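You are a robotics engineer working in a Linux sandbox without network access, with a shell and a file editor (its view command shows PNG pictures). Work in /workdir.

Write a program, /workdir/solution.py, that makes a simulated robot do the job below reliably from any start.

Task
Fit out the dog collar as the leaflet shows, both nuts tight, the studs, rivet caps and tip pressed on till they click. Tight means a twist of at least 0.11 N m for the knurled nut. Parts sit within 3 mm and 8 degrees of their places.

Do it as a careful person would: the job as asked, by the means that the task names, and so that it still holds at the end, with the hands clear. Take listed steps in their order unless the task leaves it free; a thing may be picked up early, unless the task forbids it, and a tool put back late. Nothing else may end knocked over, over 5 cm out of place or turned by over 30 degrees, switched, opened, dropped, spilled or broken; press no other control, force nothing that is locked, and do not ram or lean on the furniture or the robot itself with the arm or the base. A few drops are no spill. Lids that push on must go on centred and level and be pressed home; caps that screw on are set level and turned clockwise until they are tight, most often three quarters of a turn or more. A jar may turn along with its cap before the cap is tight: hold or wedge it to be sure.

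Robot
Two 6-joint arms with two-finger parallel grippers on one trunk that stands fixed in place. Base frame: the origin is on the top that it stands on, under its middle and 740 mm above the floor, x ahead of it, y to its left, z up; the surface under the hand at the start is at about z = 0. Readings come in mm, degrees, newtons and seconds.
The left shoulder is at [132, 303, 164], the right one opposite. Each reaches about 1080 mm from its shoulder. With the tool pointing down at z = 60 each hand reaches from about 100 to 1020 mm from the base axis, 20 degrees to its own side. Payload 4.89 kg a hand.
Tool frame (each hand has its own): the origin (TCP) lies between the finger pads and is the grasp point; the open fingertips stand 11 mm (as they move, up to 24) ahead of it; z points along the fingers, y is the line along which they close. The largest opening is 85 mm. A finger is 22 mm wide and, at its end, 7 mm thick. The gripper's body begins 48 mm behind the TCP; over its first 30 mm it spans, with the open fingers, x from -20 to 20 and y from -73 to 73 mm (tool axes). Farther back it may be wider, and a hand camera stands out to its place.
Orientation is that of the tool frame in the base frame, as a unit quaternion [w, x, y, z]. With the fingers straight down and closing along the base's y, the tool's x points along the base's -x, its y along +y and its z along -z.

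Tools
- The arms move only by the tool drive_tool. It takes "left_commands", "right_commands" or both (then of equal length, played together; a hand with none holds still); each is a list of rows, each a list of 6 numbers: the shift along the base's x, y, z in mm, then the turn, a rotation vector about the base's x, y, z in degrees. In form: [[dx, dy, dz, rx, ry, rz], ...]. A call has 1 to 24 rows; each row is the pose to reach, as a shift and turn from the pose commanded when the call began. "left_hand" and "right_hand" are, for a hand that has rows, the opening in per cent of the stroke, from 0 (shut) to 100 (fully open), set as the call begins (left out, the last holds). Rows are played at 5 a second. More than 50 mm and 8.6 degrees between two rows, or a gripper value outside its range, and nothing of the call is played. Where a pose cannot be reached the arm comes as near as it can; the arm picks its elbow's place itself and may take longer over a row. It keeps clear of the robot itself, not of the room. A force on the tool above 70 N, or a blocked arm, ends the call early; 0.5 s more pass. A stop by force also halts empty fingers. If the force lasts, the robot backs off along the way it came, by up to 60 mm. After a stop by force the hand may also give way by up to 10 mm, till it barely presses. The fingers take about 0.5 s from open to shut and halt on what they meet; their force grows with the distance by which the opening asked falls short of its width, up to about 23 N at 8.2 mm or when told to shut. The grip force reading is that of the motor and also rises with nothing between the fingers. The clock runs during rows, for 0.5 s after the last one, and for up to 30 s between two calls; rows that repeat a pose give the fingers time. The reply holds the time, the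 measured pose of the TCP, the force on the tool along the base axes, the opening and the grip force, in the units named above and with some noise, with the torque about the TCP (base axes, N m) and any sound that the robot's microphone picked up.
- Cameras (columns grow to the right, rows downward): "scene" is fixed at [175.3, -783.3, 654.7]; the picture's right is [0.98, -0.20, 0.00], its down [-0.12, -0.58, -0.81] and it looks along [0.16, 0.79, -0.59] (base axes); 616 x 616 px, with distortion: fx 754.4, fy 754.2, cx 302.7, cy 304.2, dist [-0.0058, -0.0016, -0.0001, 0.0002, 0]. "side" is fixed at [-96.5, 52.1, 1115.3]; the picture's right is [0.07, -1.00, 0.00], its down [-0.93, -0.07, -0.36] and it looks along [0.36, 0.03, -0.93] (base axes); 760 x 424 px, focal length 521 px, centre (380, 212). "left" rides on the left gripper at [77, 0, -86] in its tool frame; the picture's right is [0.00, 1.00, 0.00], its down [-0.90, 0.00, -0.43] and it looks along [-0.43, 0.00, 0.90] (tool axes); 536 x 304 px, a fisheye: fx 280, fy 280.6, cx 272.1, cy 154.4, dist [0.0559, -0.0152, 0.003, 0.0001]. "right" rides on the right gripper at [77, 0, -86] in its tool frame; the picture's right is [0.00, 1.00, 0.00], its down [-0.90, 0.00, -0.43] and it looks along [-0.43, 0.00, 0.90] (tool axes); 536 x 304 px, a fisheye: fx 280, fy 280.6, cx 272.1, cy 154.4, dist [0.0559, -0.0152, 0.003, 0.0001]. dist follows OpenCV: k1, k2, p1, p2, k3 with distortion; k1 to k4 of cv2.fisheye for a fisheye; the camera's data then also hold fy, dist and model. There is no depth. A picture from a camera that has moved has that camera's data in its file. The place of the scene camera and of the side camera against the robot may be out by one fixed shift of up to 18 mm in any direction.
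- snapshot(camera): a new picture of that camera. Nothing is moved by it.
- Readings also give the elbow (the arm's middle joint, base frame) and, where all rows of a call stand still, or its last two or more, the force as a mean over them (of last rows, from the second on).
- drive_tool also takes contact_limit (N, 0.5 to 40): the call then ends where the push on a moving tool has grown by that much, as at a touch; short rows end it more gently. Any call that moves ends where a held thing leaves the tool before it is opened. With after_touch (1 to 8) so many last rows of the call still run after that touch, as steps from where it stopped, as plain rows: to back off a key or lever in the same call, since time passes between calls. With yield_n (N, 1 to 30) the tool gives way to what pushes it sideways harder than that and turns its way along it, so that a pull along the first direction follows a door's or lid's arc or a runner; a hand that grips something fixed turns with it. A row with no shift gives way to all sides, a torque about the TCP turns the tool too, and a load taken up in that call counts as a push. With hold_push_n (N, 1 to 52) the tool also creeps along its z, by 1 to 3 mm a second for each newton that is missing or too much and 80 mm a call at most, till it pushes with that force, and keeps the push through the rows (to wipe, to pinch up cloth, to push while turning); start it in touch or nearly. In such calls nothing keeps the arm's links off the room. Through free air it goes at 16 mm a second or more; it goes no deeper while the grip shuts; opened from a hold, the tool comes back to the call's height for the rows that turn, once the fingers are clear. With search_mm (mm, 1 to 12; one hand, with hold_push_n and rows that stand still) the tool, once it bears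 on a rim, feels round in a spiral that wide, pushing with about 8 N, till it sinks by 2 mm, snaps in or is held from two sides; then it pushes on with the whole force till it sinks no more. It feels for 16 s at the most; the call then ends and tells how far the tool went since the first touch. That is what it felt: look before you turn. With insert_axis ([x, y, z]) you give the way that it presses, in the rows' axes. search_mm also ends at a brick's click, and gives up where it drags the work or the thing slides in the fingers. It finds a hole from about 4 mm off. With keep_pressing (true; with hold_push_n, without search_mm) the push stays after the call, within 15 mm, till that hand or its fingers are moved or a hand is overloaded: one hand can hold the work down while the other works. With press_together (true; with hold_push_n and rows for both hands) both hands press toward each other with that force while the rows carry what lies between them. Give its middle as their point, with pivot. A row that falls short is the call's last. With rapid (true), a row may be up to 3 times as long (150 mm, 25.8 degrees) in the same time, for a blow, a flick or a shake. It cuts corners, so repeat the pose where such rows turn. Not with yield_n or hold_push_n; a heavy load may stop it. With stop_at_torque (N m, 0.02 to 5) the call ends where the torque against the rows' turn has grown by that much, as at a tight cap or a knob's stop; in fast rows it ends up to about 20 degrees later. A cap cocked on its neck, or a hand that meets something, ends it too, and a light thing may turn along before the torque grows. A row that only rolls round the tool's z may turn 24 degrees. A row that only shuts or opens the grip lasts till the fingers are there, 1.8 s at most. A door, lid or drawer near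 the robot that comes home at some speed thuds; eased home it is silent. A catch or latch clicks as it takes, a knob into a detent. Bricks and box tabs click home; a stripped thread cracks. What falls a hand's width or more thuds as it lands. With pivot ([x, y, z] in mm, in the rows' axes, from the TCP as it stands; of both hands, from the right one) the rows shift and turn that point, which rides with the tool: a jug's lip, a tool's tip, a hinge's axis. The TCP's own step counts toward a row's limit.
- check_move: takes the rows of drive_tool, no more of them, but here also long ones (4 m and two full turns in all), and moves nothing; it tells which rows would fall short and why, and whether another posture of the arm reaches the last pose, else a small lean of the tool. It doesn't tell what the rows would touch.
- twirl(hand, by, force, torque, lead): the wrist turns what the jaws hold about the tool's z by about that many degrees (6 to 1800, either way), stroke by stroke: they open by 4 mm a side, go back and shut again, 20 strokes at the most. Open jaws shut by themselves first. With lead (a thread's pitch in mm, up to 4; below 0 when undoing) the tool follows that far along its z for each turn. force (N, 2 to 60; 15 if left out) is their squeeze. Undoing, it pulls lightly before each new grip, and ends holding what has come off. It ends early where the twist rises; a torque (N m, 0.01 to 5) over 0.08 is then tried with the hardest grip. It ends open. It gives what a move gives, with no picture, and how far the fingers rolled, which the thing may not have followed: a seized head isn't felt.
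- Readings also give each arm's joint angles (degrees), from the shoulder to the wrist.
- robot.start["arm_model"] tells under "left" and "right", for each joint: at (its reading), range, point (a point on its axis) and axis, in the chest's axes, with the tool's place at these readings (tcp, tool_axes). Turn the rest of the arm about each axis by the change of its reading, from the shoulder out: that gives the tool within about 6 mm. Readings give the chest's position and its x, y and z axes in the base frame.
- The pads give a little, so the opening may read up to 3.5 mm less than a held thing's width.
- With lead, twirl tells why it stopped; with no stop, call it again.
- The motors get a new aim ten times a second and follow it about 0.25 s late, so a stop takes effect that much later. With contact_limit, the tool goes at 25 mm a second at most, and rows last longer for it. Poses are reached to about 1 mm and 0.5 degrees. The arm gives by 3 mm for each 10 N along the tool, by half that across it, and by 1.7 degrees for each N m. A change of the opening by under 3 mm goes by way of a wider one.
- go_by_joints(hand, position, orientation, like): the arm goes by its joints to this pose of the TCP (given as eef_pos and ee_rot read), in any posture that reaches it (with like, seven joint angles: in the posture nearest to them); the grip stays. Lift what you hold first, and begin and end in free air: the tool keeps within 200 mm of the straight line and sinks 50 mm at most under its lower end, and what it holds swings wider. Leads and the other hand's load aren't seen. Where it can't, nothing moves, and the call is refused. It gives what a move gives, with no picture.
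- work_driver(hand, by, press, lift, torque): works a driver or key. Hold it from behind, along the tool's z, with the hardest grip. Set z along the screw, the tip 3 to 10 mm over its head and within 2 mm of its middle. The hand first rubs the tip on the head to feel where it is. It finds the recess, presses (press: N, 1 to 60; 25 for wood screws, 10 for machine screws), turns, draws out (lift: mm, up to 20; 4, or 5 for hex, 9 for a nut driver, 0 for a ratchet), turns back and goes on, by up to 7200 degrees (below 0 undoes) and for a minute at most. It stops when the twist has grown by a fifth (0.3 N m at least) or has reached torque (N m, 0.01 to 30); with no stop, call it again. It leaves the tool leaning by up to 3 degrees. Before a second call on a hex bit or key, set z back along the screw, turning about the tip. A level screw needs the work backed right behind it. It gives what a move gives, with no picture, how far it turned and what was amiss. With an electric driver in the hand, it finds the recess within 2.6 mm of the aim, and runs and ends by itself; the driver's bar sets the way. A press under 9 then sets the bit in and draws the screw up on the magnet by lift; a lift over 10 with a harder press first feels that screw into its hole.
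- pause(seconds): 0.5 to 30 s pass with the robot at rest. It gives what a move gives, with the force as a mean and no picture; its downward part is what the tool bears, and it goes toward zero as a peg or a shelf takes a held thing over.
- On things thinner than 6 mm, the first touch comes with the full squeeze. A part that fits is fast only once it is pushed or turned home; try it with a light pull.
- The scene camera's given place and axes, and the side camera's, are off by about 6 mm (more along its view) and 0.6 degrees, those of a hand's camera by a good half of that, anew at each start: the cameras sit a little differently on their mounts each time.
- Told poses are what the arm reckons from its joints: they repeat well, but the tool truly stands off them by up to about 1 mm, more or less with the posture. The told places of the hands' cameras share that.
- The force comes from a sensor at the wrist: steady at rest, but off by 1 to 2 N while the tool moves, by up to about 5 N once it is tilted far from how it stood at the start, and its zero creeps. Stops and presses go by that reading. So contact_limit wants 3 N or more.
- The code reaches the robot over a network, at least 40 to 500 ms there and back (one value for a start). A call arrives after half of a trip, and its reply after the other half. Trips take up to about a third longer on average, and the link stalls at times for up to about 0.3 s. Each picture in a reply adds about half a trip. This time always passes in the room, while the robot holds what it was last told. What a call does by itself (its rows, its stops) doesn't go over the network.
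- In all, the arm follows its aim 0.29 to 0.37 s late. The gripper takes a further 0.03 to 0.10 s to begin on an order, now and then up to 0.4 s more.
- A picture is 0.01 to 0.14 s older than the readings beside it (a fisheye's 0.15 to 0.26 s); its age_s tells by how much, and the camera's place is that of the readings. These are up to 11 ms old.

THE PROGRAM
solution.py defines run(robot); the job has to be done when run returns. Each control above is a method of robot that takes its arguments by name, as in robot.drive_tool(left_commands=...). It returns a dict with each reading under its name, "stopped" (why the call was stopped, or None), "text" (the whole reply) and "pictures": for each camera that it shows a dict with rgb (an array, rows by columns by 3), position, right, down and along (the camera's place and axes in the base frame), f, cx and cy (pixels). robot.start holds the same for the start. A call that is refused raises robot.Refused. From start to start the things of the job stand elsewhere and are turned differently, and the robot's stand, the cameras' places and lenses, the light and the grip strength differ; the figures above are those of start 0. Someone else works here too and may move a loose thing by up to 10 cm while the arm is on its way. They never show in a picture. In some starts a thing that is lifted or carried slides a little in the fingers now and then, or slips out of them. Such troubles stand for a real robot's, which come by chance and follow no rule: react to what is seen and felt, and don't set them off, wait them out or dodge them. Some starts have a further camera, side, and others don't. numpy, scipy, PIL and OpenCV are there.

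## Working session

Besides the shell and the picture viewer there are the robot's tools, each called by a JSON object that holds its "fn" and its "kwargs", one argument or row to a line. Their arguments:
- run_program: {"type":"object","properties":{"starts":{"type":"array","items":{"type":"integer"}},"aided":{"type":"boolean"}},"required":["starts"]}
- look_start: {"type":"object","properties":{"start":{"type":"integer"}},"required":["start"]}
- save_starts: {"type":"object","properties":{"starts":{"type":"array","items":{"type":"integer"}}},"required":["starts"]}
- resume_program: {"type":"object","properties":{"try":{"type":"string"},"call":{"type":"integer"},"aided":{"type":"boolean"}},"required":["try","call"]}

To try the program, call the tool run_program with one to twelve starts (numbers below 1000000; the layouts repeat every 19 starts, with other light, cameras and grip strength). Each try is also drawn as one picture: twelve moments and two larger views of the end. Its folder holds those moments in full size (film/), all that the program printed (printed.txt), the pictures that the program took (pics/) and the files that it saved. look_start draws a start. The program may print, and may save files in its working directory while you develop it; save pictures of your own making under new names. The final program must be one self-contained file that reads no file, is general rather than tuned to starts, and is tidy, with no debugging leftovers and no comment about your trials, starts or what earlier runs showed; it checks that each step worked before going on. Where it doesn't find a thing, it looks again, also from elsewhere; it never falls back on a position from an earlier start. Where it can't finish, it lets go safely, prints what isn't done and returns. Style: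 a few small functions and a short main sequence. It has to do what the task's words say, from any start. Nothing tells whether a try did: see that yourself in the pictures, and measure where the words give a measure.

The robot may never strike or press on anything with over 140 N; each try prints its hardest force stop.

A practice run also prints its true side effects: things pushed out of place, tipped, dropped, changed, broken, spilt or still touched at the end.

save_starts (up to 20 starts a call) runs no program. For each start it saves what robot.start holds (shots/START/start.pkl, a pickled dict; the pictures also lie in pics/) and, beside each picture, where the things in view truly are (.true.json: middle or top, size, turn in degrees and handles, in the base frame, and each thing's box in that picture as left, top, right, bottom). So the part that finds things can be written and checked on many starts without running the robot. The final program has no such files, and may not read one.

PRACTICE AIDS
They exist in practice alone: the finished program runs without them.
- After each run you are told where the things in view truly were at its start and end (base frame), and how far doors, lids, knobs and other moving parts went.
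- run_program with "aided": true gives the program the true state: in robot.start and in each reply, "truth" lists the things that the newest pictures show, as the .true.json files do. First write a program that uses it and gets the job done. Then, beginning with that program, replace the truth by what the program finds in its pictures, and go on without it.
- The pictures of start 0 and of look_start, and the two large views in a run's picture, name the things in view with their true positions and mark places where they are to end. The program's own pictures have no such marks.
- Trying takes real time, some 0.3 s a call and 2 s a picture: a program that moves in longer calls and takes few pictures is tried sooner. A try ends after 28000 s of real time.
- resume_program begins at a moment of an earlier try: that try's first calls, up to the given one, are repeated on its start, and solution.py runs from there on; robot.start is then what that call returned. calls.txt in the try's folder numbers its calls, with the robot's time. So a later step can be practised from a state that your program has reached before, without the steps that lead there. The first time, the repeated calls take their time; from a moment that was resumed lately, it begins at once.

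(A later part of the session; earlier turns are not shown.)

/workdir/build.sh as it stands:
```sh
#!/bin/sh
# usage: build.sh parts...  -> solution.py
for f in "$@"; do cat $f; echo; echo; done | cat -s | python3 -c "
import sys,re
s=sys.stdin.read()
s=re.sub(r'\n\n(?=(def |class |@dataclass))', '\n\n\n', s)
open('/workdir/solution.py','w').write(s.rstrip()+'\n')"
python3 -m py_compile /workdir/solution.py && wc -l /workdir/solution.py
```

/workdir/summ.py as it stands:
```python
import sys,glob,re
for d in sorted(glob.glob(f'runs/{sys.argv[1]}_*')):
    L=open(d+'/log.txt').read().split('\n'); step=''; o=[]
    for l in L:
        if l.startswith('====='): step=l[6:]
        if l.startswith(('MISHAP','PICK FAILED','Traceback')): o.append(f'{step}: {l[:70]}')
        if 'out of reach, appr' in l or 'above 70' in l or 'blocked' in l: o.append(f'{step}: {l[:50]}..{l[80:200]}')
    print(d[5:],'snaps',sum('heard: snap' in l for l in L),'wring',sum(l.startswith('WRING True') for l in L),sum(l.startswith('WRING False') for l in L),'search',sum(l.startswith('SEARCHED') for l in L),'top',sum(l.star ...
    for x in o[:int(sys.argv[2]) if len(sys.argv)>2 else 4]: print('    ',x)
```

{"fn": "run_program", "kwargs": {
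  "starts": [2,3,5,6],
  "aided": true
}}

```text
start 2: the program ran to its end; ended at 589 s after 295 calls; force stops 0; side effects: none; picture: runs/042_start2/film.png
truly, at the start (base frame, mm): buckle middle [280.0, 205.0, 16.0], turned -105.0 degrees; lead ring middle [263.0, 143.0, 16.0], turned -105.0 degrees; cover tab middle [269.0, 61.0, 16.0], turned -105.0 degrees; name plate middle [215.0, 75.0, 15.0], turned -105.0 degrees; knurled nut middle [516.0, 44.0, 5.0], turned 174.0 degrees; rivet cap middle [495.0, -77.0, 5.0], turned 171.0 degrees; knurled nut middle [311.0, -66.0, 5.0], turned 137.0 degrees; rivet cap middle [317.0, -139.0, 5.0], turned -93.0 degrees; stone stud middle [497.0, -10.0, 7.0], turned 116.0 degrees; cone stud middle [255.0, -124.0, 9.0], turned 169.0 degrees; stone stud middle [296.0, -430.0, 7.0], turned -58.0 degrees; stone stud middle [220.0, -31.0, 7.0], turned 95.0 degrees; cone stud middle [253.0, -55.0, 9.0], turned -44.0 degrees; stone stud middle [171.0, -360.0, 7.0], turned 15.0 degrees; strap tip middle [323.0, -37.0, 5.0], turned -149.0 degrees; leaflet middle [567.0, -381.0, 133.0], turned -89.0 degrees
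truly, at the end (base frame, mm): buckle middle [394.0, 188.0, 20.0], turned -90.0 degrees; lead ring middle [394.0, 79.0, 20.0], turned -90.0 degrees; cover tab middle [394.0, 133.0, 25.0], turned -90.0 degrees; name plate middle [215.0, 75.0, 15.0], turned -105.0 degrees; knurled nut middle [395.0, 110.0, 37.0], turned 34.0 degrees; rivet cap middle [495.0, -77.0, 5.0], turned 171.0 degrees; knurled nut middle [395.0, 154.0, 37.0], turned -152.0 degrees; rivet cap middle [317.0, -139.0, 5.0], turned -93.0 degrees; stone stud middle [497.0, -10.0, 7.0], turned 116.0 degrees; cone stud middle [255.0, -124.0, 9.0], turned 169.0 degrees; stone stud middle [296.0, -430.0, 7.0], turned -58.0 degrees; stone stud middle [220.0, -31.0, 7.0], turned 95.0 degrees; cone stud middle [253.0, -55.0, 9.0], turned -44.0 degrees; stone stud middle [171.0, -360.0, 7.0], turned 15.0 degrees; strap tip middle [323.0, -37.0, 5.0], turned -149.0 degrees; collar strap middle [394.0, -53.0, 22.0], turned -90.0 degrees
real 441 from 11:19:08

start 3: the program ran to its end; ended at 384 s after 222 calls; force stops 0; side effects: none; picture: runs/042_start3/film.png
truly, at the start (base frame, mm): buckle middle [275.0, 302.0, 16.0], turned -90.0 degrees; lead ring middle [275.0, 238.0, 16.0], turned -90.0 degrees; cover tab middle [303.0, 160.0, 16.0], turned -90.0 degrees; name plate middle [247.0, 160.0, 15.0], turned -90.0 degrees; knurled nut middle [472.0, 63.0, 5.0], turned -121.0 degrees; rivet cap middle [112.0, -34.0, 5.0], turned -141.0 degrees; knurled nut middle [310.0, 52.0, 5.0], turned -92.0 degrees; rivet cap middle [169.0, 354.0, 5.0], turned -133.0 degrees; stone stud middle [273.0, -139.0, 7.0], turned 95.0 degrees; cone stud middle [340.0, -336.0, 9.0], turned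 19.0 degrees; stone stud middle [487.0, -2.0, 7.0], turned -14.0 degrees; stone stud middle [449.0, -25.0, 7.0], turned -78.0 degrees; cone stud middle [184.0, 64.0, 9.0], turned -71.0 degrees; stone stud middle [219.0, 74.0, 7.0], turned -28.0 degrees; strap tip middle [174.0, -238.0, 5.0], turned 64.0 degrees; leaflet middle [581.0, -283.0, 133.0], turned -83.0 degrees
truly, at the end (base frame, mm): buckle middle [395.0, 289.0, 20.0], turned -90.0 degrees; lead ring middle [396.0, 180.0, 20.0], turned -90.0 degrees; cover tab middle [394.0, 234.0, 25.0], turned -90.0 degrees; name plate middle [247.0, 160.0, 15.0], turned -90.0 degrees; knurled nut middle [395.0, 211.0, 37.0], turned -113.0 degrees; rivet cap middle [112.0, -34.0, 5.0], turned -141.0 degrees; knurled nut middle [395.0, 255.0, 37.0], turned 158.0 degrees; rivet cap middle [169.0, 354.0, 5.0], turned -133.0 degrees; stone stud middle [273.0, -139.0, 7.0], turned 95.0 degrees; cone stud middle [340.0, -336.0, 9.0], turned 19.0 degrees; stone stud middle [487.0, -2.0, 7.0], turned -14.0 degrees; stone stud middle [449.0, -25.0, 7.0], turned -78.0 degrees; cone stud middle [184.0, 64.0, 9.0], turned -71.0 degrees; stone stud middle [219.0, 74.0, 7.0], turned -28.0 degrees; strap tip middle [174.0, -238.0, 5.0], turned 64.0 degrees; collar strap middle [395.0, 48.0, 22.0], turned -90.0 degrees
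real 282 from 11:19:08

start 5: the program ran to its end; ended at 371 s after 209 calls; force stops 0; side effects: none; picture: runs/042_start5/film.png
truly, at the start (base frame, mm): buckle middle [186.0, 289.0, 16.0], turned -90.0 degrees; lead ring middle [187.0, 225.0, 16.0], turned -90.0 degrees; cover tab middle [215.0, 147.0, 16.0], turned -90.0 degrees; name plate middle [159.0, 147.0, 15.0], turned -90.0 degrees; knurled nut middle [105.0, 259.0, 5.0], turned -8.0 degrees; rivet cap middle [214.0, -50.0, 5.0], turned -87.0 degrees; knurled nut middle [164.0, -65.0, 5.0], turned -146.0 degrees; rivet cap middle [26.0, -94.0, 5.0], turned -34.0 degrees; stone stud middle [99.0, 221.0, 7.0], turned 52.0 degrees; cone stud middle [35.0, 99.0, 9.0], turned 36.0 degrees; stone stud middle [385.0, 131.0, 7.0], turned -50.0 degrees; stone stud middle [108.0, 34.0, 7.0], turned 95.0 degrees; cone stud middle [361.0, 26.0, 9.0], turned -122.0 degrees; stone stud middle [59.0, 279.0, 7.0], turned -106.0 degrees; strap tip middle [76.0, -66.0, 5.0], turned -143.0 degrees; pattern card middle [506.0, 193.0, 76.0], turned -88.0 degrees
truly, at the end (base frame, mm): buckle middle [294.0, 288.0, 20.0], turned -90.0 degrees; lead ring middle [296.0, 177.0, 20.0], turned -90.0 degrees; cover tab middle [294.0, 232.0, 25.0], turned -90.0 degrees; name plate middle [159.0, 147.0, 15.0], turned -90.0 degrees; knurled nut middle [295.0, 210.0, 37.0], turned -125.0 degrees; rivet cap middle [214.0, -50.0, 5.0], turned -87.0 degrees; knurled nut middle [295.0, 254.0, 37.0], turned -155.0 degrees; rivet cap middle [26.0, -94.0, 5.0], turned -34.0 degrees; stone stud middle [99.0, 221.0, 7.0], turned 52.0 degrees; cone stud middle [35.0, 99.0, 9.0], turned 36.0 degrees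; stone stud middle [385.0, 131.0, 7.0], turned -50.0 degrees; stone stud middle [108.0, 34.0, 7.0], turned 95.0 degrees; cone stud middle [361.0, 26.0, 9.0], turned -122.0 degrees; stone stud middle [59.0, 279.0, 7.0], turned -106.0 degrees; strap tip middle [76.0, -66.0, 5.0], turned -143.0 degrees; collar strap middle [295.0, 47.0, 22.0], turned -90.0 degrees
real 278 from 11:19:09

start 6: the program ran to its end; ended at 589 s after 322 calls; force stops 0; side effects: none; picture: runs/042_start6/film.png
truly, at the start (base frame, mm): buckle middle [257.0, 20.0, 16.0], turned -89.0 degrees; lead ring middle [258.0, -45.0, 16.0], turned -89.0 degrees; cover tab middle [287.0, -122.0, 16.0], turned -89.0 degrees; name plate middle [231.0, -123.0, 15.0], turned -89.0 degrees; knurled nut middle [460.0, 109.0, 5.0], turned -166.0 degrees; rivet cap middle [183.0, -415.0, 5.0], turned -176.0 degrees; knurled nut middle [370.0, 152.0, 5.0], turned 8.0 degrees; rivet cap middle [342.0, -71.0, 5.0], turned 4.0 degrees; stone stud middle [232.0, -275.0, 7.0], turned 63.0 degrees; cone stud middle [282.0, -330.0, 9.0], turned 172.0 degrees; stone stud middle [295.0, -602.0, 7.0], turned -37.0 degrees; stone stud middle [217.0, -344.0, 7.0], turned -23.0 degrees; cone stud middle [274.0, -214.0, 9.0], turned -66.0 degrees; stone stud middle [264.0, -456.0, 7.0], turned 148.0 degrees; strap tip middle [171.0, -514.0, 5.0], turned -41.0 degrees; pattern card middle [646.0, -139.0, 76.0], turned -93.0 degrees
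truly, at the end (base frame, mm): buckle middle [394.0, -11.0, 20.0], turned -91.0 degrees; lead ring middle [394.0, -121.0, 20.0], turned -90.0 degrees; cover tab middle [395.0, -66.0, 25.0], turned -90.0 degrees; name plate middle [231.0, -123.0, 15.0], turned -89.0 degrees; knurled nut middle [394.0, -89.0, 37.0], turned -110.0 degrees; rivet cap middle [183.0, -415.0, 5.0], turned -176.0 degrees; knurled nut middle [394.0, -45.0, 37.0], turned -23.0 degrees; rivet cap middle [342.0, -71.0, 5.0], turned 4.0 degrees; stone stud middle [232.0, -275.0, 7.0], turned 63.0 degrees; cone stud middle [282.0, -330.0, 9.0], turned 172.0 degrees; stone stud middle [295.0, -602.0, 7.0], turned -37.0 degrees; stone stud middle [217.0, -344.0, 7.0], turned -23.0 degrees; cone stud middle [274.0, -214.0, 9.0], turned -66.0 degrees; stone stud middle [264.0, -456.0, 7.0], turned 148.0 degrees; strap tip middle [171.0, -514.0, 5.0], turned -41.0 degrees; parts rest middle [258.0, -62.0, 7.0], turned -89.0 degrees
real 466 from 11:19:09
```

```bash
cd /workdir && ./build.sh vision.py motion.py job.py debug.py
```

```text
1361 /workdir/solution.py
```

{"fn": "run_program", "kwargs": {
  "starts": [271,272,273,274,275,276,277,278,279,280,281,282]
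}}

```text
start 271: the program ran to its end; ended at 2711 s after 1913 calls; force stops 0; side effects: none; picture: runs/043_start271/film.png
truly, at the start (base frame, mm): buckle middle [187.0, 289.0, 16.0], turned -90.0 degrees; lead ring middle [187.0, 225.0, 16.0], turned -90.0 degrees; cover tab middle [215.0, 147.0, 16.0], turned -90.0 degrees; name plate middle [159.0, 147.0, 15.0], turned -90.0 degrees; knurled nut middle [105.0, 259.0, 5.0], turned -9.0 degrees; rivet cap middle [214.0, -50.0, 5.0], turned -87.0 degrees; knurled nut middle [164.0, -65.0, 5.0], turned -146.0 degrees; rivet cap middle [26.0, -94.0, 5.0], turned -34.0 degrees; stone stud middle [99.0, 221.0, 7.0], turned 52.0 degrees; cone stud middle [35.0, 99.0, 9.0], turned 36.0 degrees; stone stud middle [385.0, 131.0, 7.0], turned -50.0 degrees; stone stud middle [108.0, 34.0, 7.0], turned 95.0 degrees; cone stud middle [361.0, 26.0, 9.0], turned -122.0 degrees; stone stud middle [59.0, 279.0, 7.0], turned -106.0 degrees; strap tip middle [76.0, -66.0, 5.0], turned -143.0 degrees; letter n type middle [340.0, 510.0, 13.0], turned -94.0 degrees
truly, at the end (base frame, mm): buckle middle [294.0, 290.0, 20.0], turned -90.0 degrees; lead ring middle [295.0, 179.0, 20.0], turned -90.0 degrees; cover tab middle [295.0, 233.0, 25.0], turned -90.0 degrees; name plate middle [295.0, 20.0, 19.0], turned -90.0 degrees; knurled nut middle [295.0, 211.0, 33.0], turned 108.0 degrees; rivet cap middle [295.0, 52.0, 25.0], turned 4.0 degrees; knurled nut middle [295.0, 255.0, 33.0], turned -27.0 degrees; rivet cap middle [49.0, -11.0, 5.0], turned -89.0 degrees; stone stud middle [99.0, 221.0, 7.0], turned 52.0 degrees; cone stud middle [35.0, 99.0, 9.0], turned 36.0 degrees; stone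 stud middle [385.0, 131.0, 7.0], turned -50.0 degrees; stone stud middle [108.0, 34.0, 7.0], turned 95.0 degrees; cone stud middle [361.0, 26.0, 9.0], turned -122.0 degrees; stone stud middle [59.0, 279.0, 7.0], turned -106.0 degrees; strap tip middle [76.0, -66.0, 5.0], turned -143.0 degrees; collar strap middle [295.0, 48.0, 22.0], turned -90.0 degrees
Stopped: the rivet cap could not be fitted. Not fitted: rivet cap, teal stud, cone stud, red stud, red stud, cone stud, teal stud, strap tip
real 2708 from 11:27:41

start 272: the program ran to its end; ended at 832 s after 741 calls; force stops 0; side effects: none; picture: runs/043_start272/film.png
truly, at the start (base frame, mm): buckle middle [257.0, 20.0, 16.0], turned -89.0 degrees; lead ring middle [258.0, -45.0, 16.0], turned -89.0 degrees; cover tab middle [287.0, -122.0, 16.0], turned -89.0 degrees; name plate middle [231.0, -123.0, 15.0], turned -89.0 degrees; knurled nut middle [460.0, 109.0, 5.0], turned -166.0 degrees; rivet cap middle [183.0, -415.0, 5.0], turned -176.0 degrees; knurled nut middle [370.0, 152.0, 5.0], turned 8.0 degrees; rivet cap middle [342.0, -71.0, 5.0], turned 4.0 degrees; stone stud middle [232.0, -275.0, 7.0], turned 63.0 degrees; cone stud middle [282.0, -330.0, 9.0], turned 172.0 degrees; stone stud middle [295.0, -602.0, 7.0], turned -37.0 degrees; stone stud middle [217.0, -344.0, 7.0], turned -23.0 degrees; cone stud middle [274.0, -214.0, 9.0], turned -66.0 degrees; stone stud middle [264.0, -456.0, 7.0], turned 148.0 degrees; strap tip middle [171.0, -514.0, 5.0], turned -41.0 degrees; pattern card middle [646.0, -139.0, 76.0], turned -93.0 degrees
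truly, at the end (base frame, mm): buckle middle [395.0, -12.0, 20.0], turned -90.0 degrees; lead ring middle [395.0, -122.0, 20.0], turned -89.0 degrees; cover tab middle [396.0, -67.0, 25.0], turned -90.0 degrees; name plate middle [395.0, -281.0, 19.0], turned -90.0 degrees; knurled nut middle [395.0, -46.0, 33.0], turned -45.0 degrees; rivet cap middle [395.0, -249.0, 25.0], turned -85.0 degrees; knurled nut middle [395.0, -90.0, 33.0], turned 130.0 degrees; rivet cap middle [395.0, -313.0, 25.0], turned 95.0 degrees; stone stud middle [395.0, -156.0, 24.0], turned 155.0 degrees; cone stud middle [395.0, -374.0, 26.0], turned -99.0 degrees; stone stud middle [395.0, -220.0, 24.0], turned 53.0 degrees; stone stud middle [395.0, -342.0, 24.0], turned 67.0 degrees; cone stud middle [395.0, -188.0, 26.0], turned 23.0 degrees; stone stud middle [395.0, -406.0, 24.0], turned -122.0 degrees; strap tip middle [395.0, -505.0, 19.0], turned -91.0 degrees; parts rest middle [258.0, -62.0, 7.0], turned -89.0 degrees
real 1017 from 11:28:14

start 273: the program ran to its end; ended at 939 s after 655 calls; force stops 0; side effects: none; picture: runs/043_start273/film.png
truly, at the start (base frame, mm): buckle middle [265.0, 78.0, 16.0], turned -110.0 degrees; lead ring middle [243.0, 18.0, 16.0], turned -110.0 degrees; cover tab middle [242.0, -64.0, 16.0], turned -110.0 degrees; name plate middle [190.0, -45.0, 15.0], turned -110.0 degrees; knurled nut middle [506.0, -18.0, 5.0], turned -65.0 degrees; rivet cap middle [484.0, 102.0, 5.0], turned -63.0 degrees; knurled nut middle [369.0, 181.0, 5.0], turned 67.0 degrees; rivet cap middle [191.0, -207.0, 5.0], turned 48.0 degrees; stone stud middle [481.0, -113.0, 7.0], turned 89.0 degrees; cone stud middle [531.0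, -196.0, 9.0], turned 32.0 degrees; stone stud middle [296.0, -169.0, 7.0], turned 83.0 degrees; stone stud middle [188.0, -453.0, 7.0], turned -155.0 degrees; cone stud middle [451.0, -170.0, 9.0], turned -73.0 degrees; stone stud middle [495.0, -177.0, 7.0], turned 58.0 degrees; strap tip middle [270.0, -223.0, 5.0], turned -156.0 degrees; leaflet middle [596.0, -462.0, 133.0], turned -89.0 degrees
truly, at the end (base frame, mm): buckle middle [395.0, 89.0, 20.0], turned -91.0 degrees; lead ring middle [396.0, -22.0, 20.0], turned -90.0 degrees; cover tab middle [395.0, 34.0, 25.0], turned -89.0 degrees; name plate middle [395.0, -179.0, 19.0], turned -90.0 degrees; knurled nut middle [395.0, 11.0, 33.0], turned 38.0 degrees; rivet cap middle [395.0, -148.0, 25.0], turned 26.0 degrees; knurled nut middle [395.0, 55.0, 33.0], turned -180.0 degrees; rivet cap middle [395.0, -212.0, 25.0], turned 16.0 degrees; stone stud middle [395.0, -305.0, 24.0], turned 179.0 degrees; cone stud middle [395.0, -273.0, 26.0], turned 121.0 degrees; stone stud middle [395.0, -119.0, 24.0], turned 173.0 degrees; stone stud middle [395.0, -241.0, 24.0], turned -66.0 degrees; cone stud middle [395.0, -87.0, 26.0], turned 16.0 degrees; stone stud middle [395.0, -55.0, 24.0], turned 148.0 degrees; strap tip middle [394.0, -403.0, 19.0], turned -91.0 degrees; parts rest middle [237.0, 2.0, 7.0], turned -110.0 degrees
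real 1110 from 11:27:42

start 274: the program ran to its end; ended at 914 s after 469 calls; force stops 0; side effects: none; picture: runs/043_start274/film.png
truly, at the start (base frame, mm): buckle middle [183.0, 302.0, 16.0], turned -90.0 degrees; lead ring middle [183.0, 238.0, 16.0], turned -90.0 degrees; cover tab middle [210.0, 160.0, 16.0], turned -90.0 degrees; name plate middle [154.0, 161.0, 15.0], turned -90.0 degrees; knurled nut middle [220.0, 367.0, 5.0], turned -38.0 degrees; rivet cap middle [365.0, 103.0, 5.0], turned 110.0 degrees; knurled nut middle [393.0, 292.0, 5.0], turned -156.0 degrees; rivet cap middle [49.0, 220.0, 5.0], turned -55.0 degrees; stone stud middle [397.0, -10.0, 7.0], turned 165.0 degrees; cone stud middle [405.0, 181.0, 9.0], turned -179.0 degrees; stone stud middle [124.0, 61.0, 7.0], turned 85.0 degrees; stone stud middle [80.0, 104.0, 7.0], turned 78.0 degrees; cone stud middle [116.0, -90.0, 9.0], turned 59.0 degrees; stone stud middle [172.0, -159.0, 7.0], turned -164.0 degrees; strap tip middle [416.0, 11.0, 5.0], turned 36.0 degrees; pattern card middle [494.0, 620.0, 76.0], turned -90.0 degrees
truly, at the end (base frame, mm): buckle middle [294.0, 289.0, 20.0], turned -90.0 degrees; lead ring middle [294.0, 179.0, 20.0], turned -90.0 degrees; cover tab middle [294.0, 233.0, 25.0], turned -90.0 degrees; name plate middle [294.0, 21.0, 19.0], turned -90.0 degrees; knurled nut middle [295.0, 211.0, 33.0], turned 60.0 degrees; rivet cap middle [295.0, 52.0, 25.0], turned -160.0 degrees; knurled nut middle [295.0, 255.0, 33.0], turned -43.0 degrees; rivet cap middle [295.0, -12.0, 25.0], turned 32.0 degrees; stone stud middle [295.0, -105.0, 24.0], turned -135.0 degrees; cone stud middle [295.0, -73.0, 26.0], turned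 -89.0 degrees; stone stud middle [295.0, 81.0, 24.0], turned -170.0 degrees; stone stud middle [295.0, -41.0, 24.0], turned 168.0 degrees; cone stud middle [295.0, 113.0, 26.0], turned 150.0 degrees; stone stud middle [295.0, 145.0, 24.0], turned -74.0 degrees; strap tip middle [294.0, -203.0, 20.0], turned -90.0 degrees; collar strap middle [295.0, 48.0, 22.0], turned -90.0 degrees
real 1026 from 11:28:50

start 275: the program ran to its end; ended at 818 s after 472 calls; force stops 0; side effects: none; picture: runs/043_start275/film.png
truly, at the start (base frame, mm): buckle middle [270.0, 286.0, 16.0], turned -89.0 degrees; lead ring middle [271.0, 222.0, 16.0], turned -89.0 degrees; cover tab middle [299.0, 145.0, 16.0], turned -89.0 degrees; name plate middle [243.0, 144.0, 15.0], turned -89.0 degrees; knurled nut middle [155.0, 218.0, 5.0], turned 90.0 degrees; rivet cap middle [343.0, 45.0, 5.0], turned 30.0 degrees; knurled nut middle [473.0, 276.0, 5.0], turned 19.0 degrees; rivet cap middle [349.0, 186.0, 5.0], turned 154.0 degrees; stone stud middle [228.0, 2.0, 7.0], turned -122.0 degrees; cone stud middle [414.0, -324.0, 9.0], turned 119.0 degrees; stone stud middle [197.0, -273.0, 7.0], turned 15.0 degrees; stone stud middle [523.0, 132.0, 7.0], turned -69.0 degrees; cone stud middle [174.0, -70.0, 9.0], turned -113.0 degrees; stone stud middle [527.0, 45.0, 7.0], turned 26.0 degrees; strap tip middle [144.0, -226.0, 5.0], turned 162.0 degrees; leaflet middle [585.0, -303.0, 133.0], turned -98.0 degrees
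truly, at the end (base frame, mm): buckle middle [395.0, 288.0, 20.0], turned -89.0 degrees; lead ring middle [395.0, 178.0, 20.0], turned -89.0 degrees; cover tab middle [395.0, 233.0, 25.0], turned -90.0 degrees; name plate middle [395.0, 20.0, 19.0], turned -90.0 degrees; knurled nut middle [395.0, 210.0, 33.0], turned -150.0 degrees; rivet cap middle [395.0, 51.0, 25.0], turned 120.0 degrees; knurled nut middle [395.0, 254.0, 33.0], turned 139.0 degrees; rivet cap middle [395.0, -13.0, 25.0], turned -116.0 degrees; stone stud middle [395.0, 144.0, 24.0], turned -32.0 degrees; cone stud middle [395.0, 112.0, 26.0], turned -151.0 degrees; stone stud middle [395.0, 80.0, 24.0], turned 89.0 degrees; stone stud middle [395.0, -42.0, 24.0], turned 21.0 degrees; cone stud middle [395.0, -74.0, 26.0], turned -23.0 degrees; stone stud middle [395.0, -106.0, 24.0], turned 115.0 degrees; strap tip middle [396.0, -204.0, 20.0], turned -90.0 degrees; collar strap middle [395.0, 47.0, 22.0], turned -90.0 degrees
real 945 from 11:28:49

start 276: the program ran to its end; ended at 933 s after 469 calls; force stops 0; side effects: none; picture: runs/043_start276/film.png
truly, at the start (base frame, mm): buckle middle [244.0, 197.0, 16.0], turned -77.0 degrees; lead ring middle [258.0, 135.0, 16.0], turned -77.0 degrees; cover tab middle [303.0, 65.0, 16.0], turned -77.0 degrees; name plate middle [248.0, 53.0, 15.0], turned -77.0 degrees; knurled nut middle [446.0, 282.0, 5.0], turned -27.0 degrees; rivet cap middle [509.0, -55.0, 5.0], turned 30.0 degrees; knurled nut middle [471.0, -62.0, 5.0], turned 64.0 degrees; rivet cap middle [301.0, -197.0, 5.0], turned -62.0 degrees; stone stud middle [333.0, -93.0, 7.0], turned -73.0 degrees; cone stud middle [302.0, -151.0, 9.0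], turned -7.0 degrees; stone stud middle [126.0, -162.0, 7.0], turned -140.0 degrees; stone stud middle [142.0, 97.0, 7.0], turned -41.0 degrees; cone stud middle [257.0, -254.0, 9.0], turned 59.0 degrees; stone stud middle [161.0, -96.0, 7.0], turned 159.0 degrees; strap tip middle [274.0, -51.0, 5.0], turned 138.0 degrees; pattern card middle [634.0, 64.0, 76.0], turned -93.0 degrees
truly, at the end (base frame, mm): buckle middle [396.0, 188.0, 20.0], turned -90.0 degrees; lead ring middle [395.0, 78.0, 20.0], turned -90.0 degrees; cover tab middle [396.0, 132.0, 25.0], turned -90.0 degrees; name plate middle [396.0, -81.0, 19.0], turned -90.0 degrees; knurled nut middle [395.0, 110.0, 33.0], turned 95.0 degrees; rivet cap middle [395.0, -113.0, 25.0], turned 119.0 degrees; knurled nut middle [395.0, 154.0, 33.0], turned -173.0 degrees; rivet cap middle [395.0, -49.0, 25.0], turned 24.0 degrees; stone stud middle [395.0, -206.0, 24.0], turned 17.0 degrees; cone stud middle [395.0, 12.0, 26.0], turned 82.0 degrees; stone stud middle [395.0, -20.0, 24.0], turned -118.0 degrees; stone stud middle [395.0, -142.0, 24.0], turned 49.0 degrees; cone stud middle [395.0, -174.0, 26.0], turned -136.0 degrees; stone stud middle [395.0, 44.0, 24.0], turned -110.0 degrees; strap tip middle [395.0, -304.0, 19.0], turned -90.0 degrees; collar strap middle [395.0, -53.0, 22.0], turned -90.0 degrees
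real 1030 from 11:28:07

start 277: the program ran to its end; ended at 861 s after 654 calls; force stops 0; side effects: none; picture: runs/043_start277/film.png
truly, at the start (base frame, mm): buckle middle [244.0, 258.0, 16.0], turned -87.0 degrees; lead ring middle [247.0, 194.0, 16.0], turned -87.0 degrees; cover tab middle [279.0, 118.0, 16.0], turned -87.0 degrees; name plate middle [223.0, 115.0, 15.0], turned -87.0 degrees; knurled nut middle [501.0, 173.0, 5.0], turned -89.0 degrees; rivet cap middle [467.0, -131.0, 5.0], turned -153.0 degrees; knurled nut middle [336.0, 77.0, 5.0], turned -116.0 degrees; rivet cap middle [297.0, -23.0, 5.0], turned -107.0 degrees; stone stud middle [242.0, -83.0, 7.0], turned 30.0 degrees; cone stud middle [276.0, -151.0, 9.0], turned -103.0 degrees; stone stud middle [100.0, -167.0, 7.0], turned -11.0 degrees; stone stud middle [207.0, -233.0, 7.0], turned -143.0 degrees; cone stud middle [278.0, -89.0, 9.0], turned -140.0 degrees; stone stud middle [190.0, -336.0, 7.0], turned -62.0 degrees; strap tip middle [256.0, -197.0, 5.0], turned 87.0 degrees; leaflet middle [602.0, -307.0, 133.0], turned -91.0 degrees
truly, at the end (base frame, mm): buckle middle [394.0, 239.0, 20.0], turned -91.0 degrees; lead ring middle [394.0, 129.0, 20.0], turned -90.0 degrees; cover tab middle [394.0, 184.0, 25.0], turned -91.0 degrees; name plate middle [395.0, -30.0, 19.0], turned -90.0 degrees; knurled nut middle [395.0, 161.0, 33.0], turned 16.0 degrees; rivet cap middle [395.0, 2.0, 25.0], turned -63.0 degrees; knurled nut middle [395.0, 205.0, 33.0], turned -8.0 degrees; rivet cap middle [395.0, -62.0, 25.0], turned -17.0 degrees; stone stud middle [395.0, 95.0, 24.0], turned 120.0 degrees; cone stud middle [395.0, 63.0, 26.0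], turned -14.0 degrees; stone stud middle [395.0, -91.0, 24.0], turned 67.0 degrees; stone stud middle [395.0, 31.0, 24.0], turned -53.0 degrees; cone stud middle [395.0, -123.0, 26.0], turned -50.0 degrees; stone stud middle [395.0, -155.0, 24.0], turned 14.0 degrees; strap tip middle [396.0, -254.0, 18.0], turned -90.0 degrees; collar strap middle [395.0, -2.0, 22.0], turned -90.0 degrees
real 1003 from 11:28:42

start 278: the program ran to its end; ended at 912 s after 610 calls; force stops 0; side effects: none; picture: runs/043_start278/film.png
truly, at the start (base frame, mm): buckle middle [171.0, 179.0, 16.0], turned -67.0 degrees; lead ring middle [196.0, 120.0, 16.0], turned -67.0 degrees; cover tab middle [252.0, 60.0, 16.0], turned -67.0 degrees; name plate middle [200.0, 38.0, 15.0], turned -67.0 degrees; knurled nut middle [251.0, 296.0, 5.0], turned 92.0 degrees; rivet cap middle [478.0, -44.0, 5.0], turned 105.0 degrees; knurled nut middle [492.0, 181.0, 5.0], turned 79.0 degrees; rivet cap middle [286.0, -74.0, 5.0], turned -39.0 degrees; stone stud middle [324.0, 2.0, 7.0], turned 169.0 degrees; cone stud middle [162.0, -198.0, 9.0], turned 8.0 degrees; stone stud middle [271.0, -116.0, 7.0], turned -154.0 degrees; stone stud middle [467.0, -264.0, 7.0], turned 131.0 degrees; cone stud middle [363.0, -323.0, 9.0], turned 176.0 degrees; stone stud middle [478.0, 16.0, 7.0], turned -6.0 degrees; strap tip middle [174.0, -74.0, 5.0], turned -175.0 degrees; leaflet middle [618.0, -333.0, 133.0], turned -87.0 degrees
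truly, at the end (base frame, mm): buckle middle [395.0, 239.0, 20.0], turned -89.0 degrees; lead ring middle [396.0, 128.0, 20.0], turned -90.0 degrees; cover tab middle [395.0, 183.0, 25.0], turned -90.0 degrees; name plate middle [395.0, -31.0, 19.0], turned -90.0 degrees; knurled nut middle [395.0, 204.0, 33.0], turned -161.0 degrees; rivet cap middle [395.0, 1.0, 25.0], turned -164.0 degrees; knurled nut middle [395.0, 160.0, 33.0], turned -177.0 degrees; rivet cap middle [395.0, -63.0, 25.0], turned 50.0 degrees; stone stud middle [395.0, 94.0, 24.0], turned -102.0 degrees; cone stud middle [395.0, -124.0, 26.0], turned 100.0 degrees; stone stud middle [395.0, 30.0, 24.0], turned -64.0 degrees; stone stud middle [395.0, -92.0, 24.0], turned -139.0 degrees; cone stud middle [395.0, 62.0, 26.0], turned -95.0 degrees; stone stud middle [395.0, -156.0, 24.0], turned 84.0 degrees; strap tip middle [395.0, -255.0, 19.0], turned -91.0 degrees; collar strap middle [395.0, -3.0, 22.0], turned -90.0 degrees
real 1051 from 11:27:38

start 279: the program ran to its end; ended at 863 s after 458 calls; force stops 0; side effects: none; picture: runs/043_start279/film.png
truly, at the start (base frame, mm): buckle middle [161.0, 285.0, 16.0], turned -95.0 degrees; lead ring middle [155.0, 221.0, 16.0], turned -95.0 degrees; cover tab middle [176.0, 141.0, 16.0], turned -95.0 degrees; name plate middle [120.0, 147.0, 15.0], turned -95.0 degrees; knurled nut middle [353.0, 84.0, 5.0], turned 143.0 degrees; rivet cap middle [392.0, 293.0, 5.0], turned -87.0 degrees; knurled nut middle [382.0, 202.0, 5.0], turned -7.0 degrees; rivet cap middle [227.0, 408.0, 5.0], turned -75.0 degrees; stone stud middle [83.0, -19.0, 7.0], turned 144.0 degrees; cone stud middle [403.0, 36.0, 9.0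], turned 9.0 degrees; stone stud middle [183.0, -84.0, 7.0], turned -31.0 degrees; stone stud middle [403.0, 112.0, 7.0], turned -126.0 degrees; cone stud middle [59.0, 147.0, 9.0], turned -114.0 degrees; stone stud middle [166.0, 29.0, 7.0], turned 41.0 degrees; strap tip middle [190.0, -24.0, 5.0], turned -20.0 degrees; pattern card middle [494.0, 620.0, 76.0], turned -90.0 degrees
truly, at the end (base frame, mm): buckle middle [296.0, 289.0, 20.0], turned -90.0 degrees; lead ring middle [295.0, 179.0, 20.0], turned -90.0 degrees; cover tab middle [295.0, 233.0, 25.0], turned -90.0 degrees; name plate middle [296.0, 20.0, 19.0], turned -90.0 degrees; knurled nut middle [295.0, 211.0, 33.0], turned -100.0 degrees; rivet cap middle [295.0, 52.0, 25.0], turned 3.0 degrees; knurled nut middle [296.0, 255.0, 33.0], turned 112.0 degrees; rivet cap middle [295.0, -12.0, 25.0], turned 45.0 degrees; stone stud middle [295.0, 145.0, 24.0], turned 103.0 degrees; cone stud middle [295.0, -73.0, 26.0], turned 100.0 degrees; stone stud middle [295.0, -41.0, 24.0], turned 59.0 degrees; stone stud middle [295.0, 81.0, 24.0], turned -36.0 degrees; cone stud middle [295.0, 113.0, 26.0], turned -24.0 degrees; stone stud middle [295.0, -105.0, 24.0], turned 130.0 degrees; strap tip middle [295.0, -203.0, 18.0], turned -89.0 degrees; collar strap middle [295.0, 48.0, 22.0], turned -90.0 degrees
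real 998 from 11:28:13

start 280: the program ran to its end; ended at 877 s after 623 calls; force stops 0; side effects: none; picture: runs/043_start280/film.png
truly, at the start (base frame, mm): buckle middle [205.0, 144.0, 16.0], turned -121.0 degrees; lead ring middle [171.0, 89.0, 16.0], turned -121.0 degrees; cover tab middle [154.0, 8.0, 16.0], turned -121.0 degrees; name plate middle [107.0, 37.0, 15.0], turned -121.0 degrees; knurled nut middle [405.0, 115.0, 5.0], turned -149.0 degrees; rivet cap middle [210.0, -123.0, 5.0], turned 151.0 degrees; knurled nut middle [448.0, 97.0, 5.0], turned -129.0 degrees; rivet cap middle [128.0, -196.0, 5.0], turned 100.0 degrees; stone stud middle [410.0, 5.0, 7.0], turned 159.0 degrees; cone stud middle [274.0, -107.0, 9.0], turned -66.0 degrees; stone stud middle [198.0, -89.0, 7.0], turned -26.0 degrees; stone stud middle [13.0, -117.0, 7.0], turned -119.0 degrees; cone stud middle [421.0, -45.0, 9.0], turned -159.0 degrees; stone stud middle [249.0, -162.0, 7.0], turned -77.0 degrees; strap tip middle [329.0, -388.0, 5.0], turned 48.0 degrees; leaflet middle [535.0, -313.0, 133.0], turned -95.0 degrees
truly, at the end (base frame, mm): buckle middle [346.0, 239.0, 20.0], turned -90.0 degrees; lead ring middle [346.0, 128.0, 20.0], turned -91.0 degrees; cover tab middle [345.0, 182.0, 25.0], turned -90.0 degrees; name plate middle [345.0, -30.0, 19.0], turned 91.0 degrees; knurled nut middle [345.0, 160.0, 33.0], turned -39.0 degrees; rivet cap middle [345.0, 1.0, 25.0], turned -119.0 degrees; knurled nut middle [345.0, 204.0, 33.0], turned -20.0 degrees; rivet cap middle [345.0, -63.0, 25.0], turned -169.0 degrees; stone stud middle [345.0, -156.0, 24.0], turned -110.0 degrees; cone stud middle [345.0, -124.0,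 26.0], turned 23.0 degrees; stone stud middle [345.0, 30.0, 24.0], turned 65.0 degrees; stone stud middle [345.0, -92.0, 24.0], turned -29.0 degrees; cone stud middle [345.0, 62.0, 26.0], turned -69.0 degrees; stone stud middle [345.0, 94.0, 24.0], turned 14.0 degrees; strap tip middle [345.0, -254.0, 19.0], turned -91.0 degrees; collar strap middle [345.0, -3.0, 22.0], turned -90.0 degrees
real 1028 from 11:28:09

start 281: the program ran to its end; ended at 887 s after 684 calls; force stops 0; side effects: none; picture: runs/043_start281/film.png
truly, at the start (base frame, mm): buckle middle [277.0, 79.0, 16.0], turned -89.0 degrees; lead ring middle [278.0, 15.0, 16.0], turned -89.0 degrees; cover tab middle [307.0, -62.0, 16.0], turned -89.0 degrees; name plate middle [251.0, -63.0, 15.0], turned -89.0 degrees; knurled nut middle [407.0, 201.0, 5.0], turned 83.0 degrees; rivet cap middle [196.0, 62.0, 5.0], turned -123.0 degrees; knurled nut middle [254.0, 191.0, 5.0], turned 119.0 degrees; rivet cap middle [136.0, -147.0, 5.0], turned 140.0 degrees; stone stud middle [298.0, -360.0, 7.0], turned 156.0 degrees; cone stud middle [244.0, -226.0, 9.0], turned 2.0 degrees; stone stud middle [222.0, -273.0, 7.0], turned -119.0 degrees; stone stud middle [178.0, -403.0, 7.0], turned -95.0 degrees; cone stud middle [156.0, -46.0, 9.0], turned -78.0 degrees; stone stud middle [293.0, -215.0, 7.0], turned -87.0 degrees; strap tip middle [112.0, -301.0, 5.0], turned -106.0 degrees; leaflet middle [582.0, -477.0, 133.0], turned -90.0 degrees
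truly, at the end (base frame, mm): buckle middle [393.0, 90.0, 20.0], turned -90.0 degrees; lead ring middle [394.0, -21.0, 20.0], turned -90.0 degrees; cover tab middle [394.0, 34.0, 25.0], turned -90.0 degrees; name plate middle [395.0, -179.0, 19.0], turned -90.0 degrees; knurled nut middle [395.0, 55.0, 33.0], turned -174.0 degrees; rivet cap middle [395.0, -212.0, 25.0], turned -32.0 degrees; knurled nut middle [395.0, 11.0, 33.0], turned -139.0 degrees; rivet cap middle [395.0, -148.0, 25.0], turned -130.0 degrees; stone stud middle [395.0, -55.0, 24.0], turned -113.0 degrees; cone stud middle [395.0, -273.0, 26.0], turned 92.0 degrees; stone stud middle [395.0, -119.0, 24.0], turned -29.0 degrees; stone stud middle [395.0, -241.0, 24.0], turned -4.0 degrees; cone stud middle [395.0, -87.0, 26.0], turned 13.0 degrees; stone stud middle [395.0, -305.0, 24.0], turned 3.0 degrees; strap tip middle [394.0, -403.0, 19.0], turned -90.0 degrees; parts rest middle [278.0, -3.0, 7.0], turned -89.0 degrees
real 1019 from 11:28:48

start 282: the program ran to its end; ended at 868 s after 556 calls; force stops 0; side effects: none; picture: runs/043_start282/film.png
truly, at the start (base frame, mm): buckle middle [270.0, 222.0, 16.0], turned -90.0 degrees; lead ring middle [270.0, 158.0, 16.0], turned -90.0 degrees; cover tab middle [298.0, 80.0, 16.0], turned -90.0 degrees; name plate middle [242.0, 80.0, 15.0], turned -90.0 degrees; knurled nut middle [480.0, 6.0, 5.0], turned -31.0 degrees; rivet cap middle [114.0, 66.0, 5.0], turned -3.0 degrees; knurled nut middle [492.0, -124.0, 5.0], turned 74.0 degrees; rivet cap middle [474.0, 80.0, 5.0], turned 35.0 degrees; stone stud middle [480.0, -196.0, 7.0], turned 125.0 degrees; cone stud middle [521.0, 80.0, 9.0],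 turned 67.0 degrees; stone stud middle [177.0, -106.0, 7.0], turned 161.0 degrees; stone stud middle [237.0, -86.0, 7.0], turned 47.0 degrees; cone stud middle [253.0, -257.0, 9.0], turned 55.0 degrees; stone stud middle [134.0, -127.0, 7.0], turned 136.0 degrees; strap tip middle [322.0, -388.0, 5.0], turned 73.0 degrees; leaflet middle [623.0, -309.0, 133.0], turned -92.0 degrees
truly, at the end (base frame, mm): buckle middle [395.0, 189.0, 20.0], turned -90.0 degrees; lead ring middle [394.0, 78.0, 20.0], turned -90.0 degrees; cover tab middle [394.0, 134.0, 25.0], turned -90.0 degrees; name plate middle [395.0, -79.0, 19.0], turned -90.0 degrees; knurled nut middle [395.0, 155.0, 33.0], turned 73.0 degrees; rivet cap middle [395.0, -112.0, 25.0], turned 103.0 degrees; knurled nut middle [395.0, 111.0, 33.0], turned 178.0 degrees; rivet cap middle [395.0, -48.0, 25.0], turned 125.0 degrees; stone stud middle [395.0, -205.0, 24.0], turned -146.0 degrees; cone stud middle [395.0, 13.0, 26.0], turned 157.0 degrees; stone stud middle [395.0, -141.0, 24.0], turned -108.0 degrees; stone stud middle [395.0, -19.0, 24.0], turned 137.0 degrees; cone stud middle [395.0, -173.0, 26.0], turned 130.0 degrees; stone stud middle [395.0, 45.0, 24.0], turned -134.0 degrees; strap tip middle [394.0, -303.0, 19.0], turned -90.0 degrees; collar strap middle [395.0, -52.0, 22.0], turned -90.0 degrees
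real 1033 from 11:27:41
```

```bash
cd /workdir && python3 summ.py 043 3 | cut -c1-150; awk '/^===== rivet cap 62/{f=1} f' runs/043_start271/log.txt | grep -E "^(=====|DROPPED|LOCATE|PICK FAILED|MISHAP|ROOM|SEATED|AGAIN)" | cut -c1-135 | head -24
```

```text
043_start271 snaps 1 wring 4 0 search 0 top 0 again 126 down 1
     lead ring -129: MISHAP the lead ring has slid in the fingers
     rivet cap 62: PICK FAILED no rivet cap is there [25.79, -93.29, 0.0, 0.0, 0.0]
     rivet cap 62: PICK FAILED no rivet cap is there [215.72, 177.01, 5.0, 0.0, 0.0]
043_start272 snaps 9 wring 4 0 search 1 top 0 again 0 down 1
043_start273 snaps 9 wring 4 0 search 2 top 0 again 1 down 1
     rivet cap 62: PICK FAILED no rivet cap is there [190.85, -207.0, 0.0, 0.0, 0.0]
043_start274 snaps 9 wring 4 0 search 1 top 0 again 0 down 1
     strap tip 250: MISHAP the strap tip has slid in the fingers
043_start275 snaps 9 wring 4 0 search 1 top 0 again 0 down 2
043_start276 snaps 9 wring 4 0 search 1 top 0 again 1 down 0
     red stud -31: PICK FAILED no red stud is there [126.83, -161.71, 0.0, 0.0, 0.0]
043_start277 snaps 9 wring 4 0 search 1 top 1 again 0 down 0
043_start278 snaps 9 wring 4 0 search 1 top 0 again 0 down 0
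043_start279 snaps 9 wring 4 0 search 2 top 1 again 0 down 0
043_start280 snaps 9 wring 4 0 search 2 top 0 again 0 down 1
043_start281 snaps 9 wring 4 0 search 1 top 0 again 0 down 4
     cover tab -183: MISHAP the cover tab has slid in the fingers
043_start282 snaps 9 wring 4 0 search 1 top 0 again 0 down 0
===== rivet cap 62
LOCATE rivet cap 0.83 [25.55, -93.34, 0.0, 0.0, 0.0] 
LOCATE rivet cap 0.08 [30.9, -94.37, 0.0, 0.0, 0.0] 
PICK FAILED no rivet cap is there [25.79, -93.29, 0.0, 0.0, 0.0]
AGAIN ['0.13 [232. 103.   0.]', '0.13 [159. 121.   5.]', '0.12 [163. 116.  13.]', '0.12 [216. 101.   5.]']
AGAIN ['0.14 [215. 177.   5.]', '0.14 [218. 175.  13.]', '0.13 [232. 103.   0.]', '0.13 [159. 121.   5.]']
AGAIN ['0.14 [215. 177.   5.]', '0.14 [218. 175.  13.]', '0.13 [232. 103.   0.]', '0.13 [159. 121.   5.]']
AGAIN ['0.14 [215. 177.   5.]', '0.14 [218. 175.  13.]', '0.13 [232. 103.   0.]', '0.13 [159. 121.   5.]']
AGAIN ['0.17 [216. 177.   5.]', '0.16 [218. 180.  13.]', '0.14 [160. 174.   5.]', '0.14 [164. 177.  13.]']
AGAIN ['0.17 [216. 177.   5.]', '0.16 [218. 180.  13.]', '0.14 [160. 174.   5.]', '0.14 [164. 177.  13.]']
AGAIN ['0.17 [216. 177.   5.]', '0.16 [218. 180.  13.]', '0.14 [160. 174.   5.]', '0.14 [164. 177.  13.]']
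AGAIN ['0.17 [216. 177.   5.]', '0.16 [218. 180.  13.]', '0.14 [160. 174.   5.]', '0.14 [164. 177.  13.]']
AGAIN ['0.17 [216. 177.   5.]', '0.16 [218. 180.  13.]', '0.14 [160. 174.   5.]', '0.14 [164. 177.  13.]']
PICK FAILED no rivet cap is there [215.72, 177.01, 5.0, 0.0, 0.0]
PICK FAILED no rivet cap is there [160.39, 174.44, 5.0, 0.0, 0.0]
PICK FAILED no rivet cap is there [231.78, 103.04, 0.0, 0.0, 0.0]
PICK FAILED no rivet cap is there [159.48, 120.7, 5.0, 0.0, 0.0]
PICK FAILED no rivet cap is there [216.62, 119.03, 5.0, 0.0, 0.0]
PICK FAILED no rivet cap is there [216.05, 101.41, 5.0, 0.0, 0.0]
PICK FAILED no rivet cap is there [218.09, 179.72, 13.0, 0.0, 0.0]
PICK FAILED no rivet cap is there [163.99, 177.21, 13.0, 0.0, 0.0]
PICK FAILED no rivet cap is there [163.11, 115.58, 13.0, 0.0, 0.0]
MISHAP no rivet cap was found
===== rivet cap 62
```

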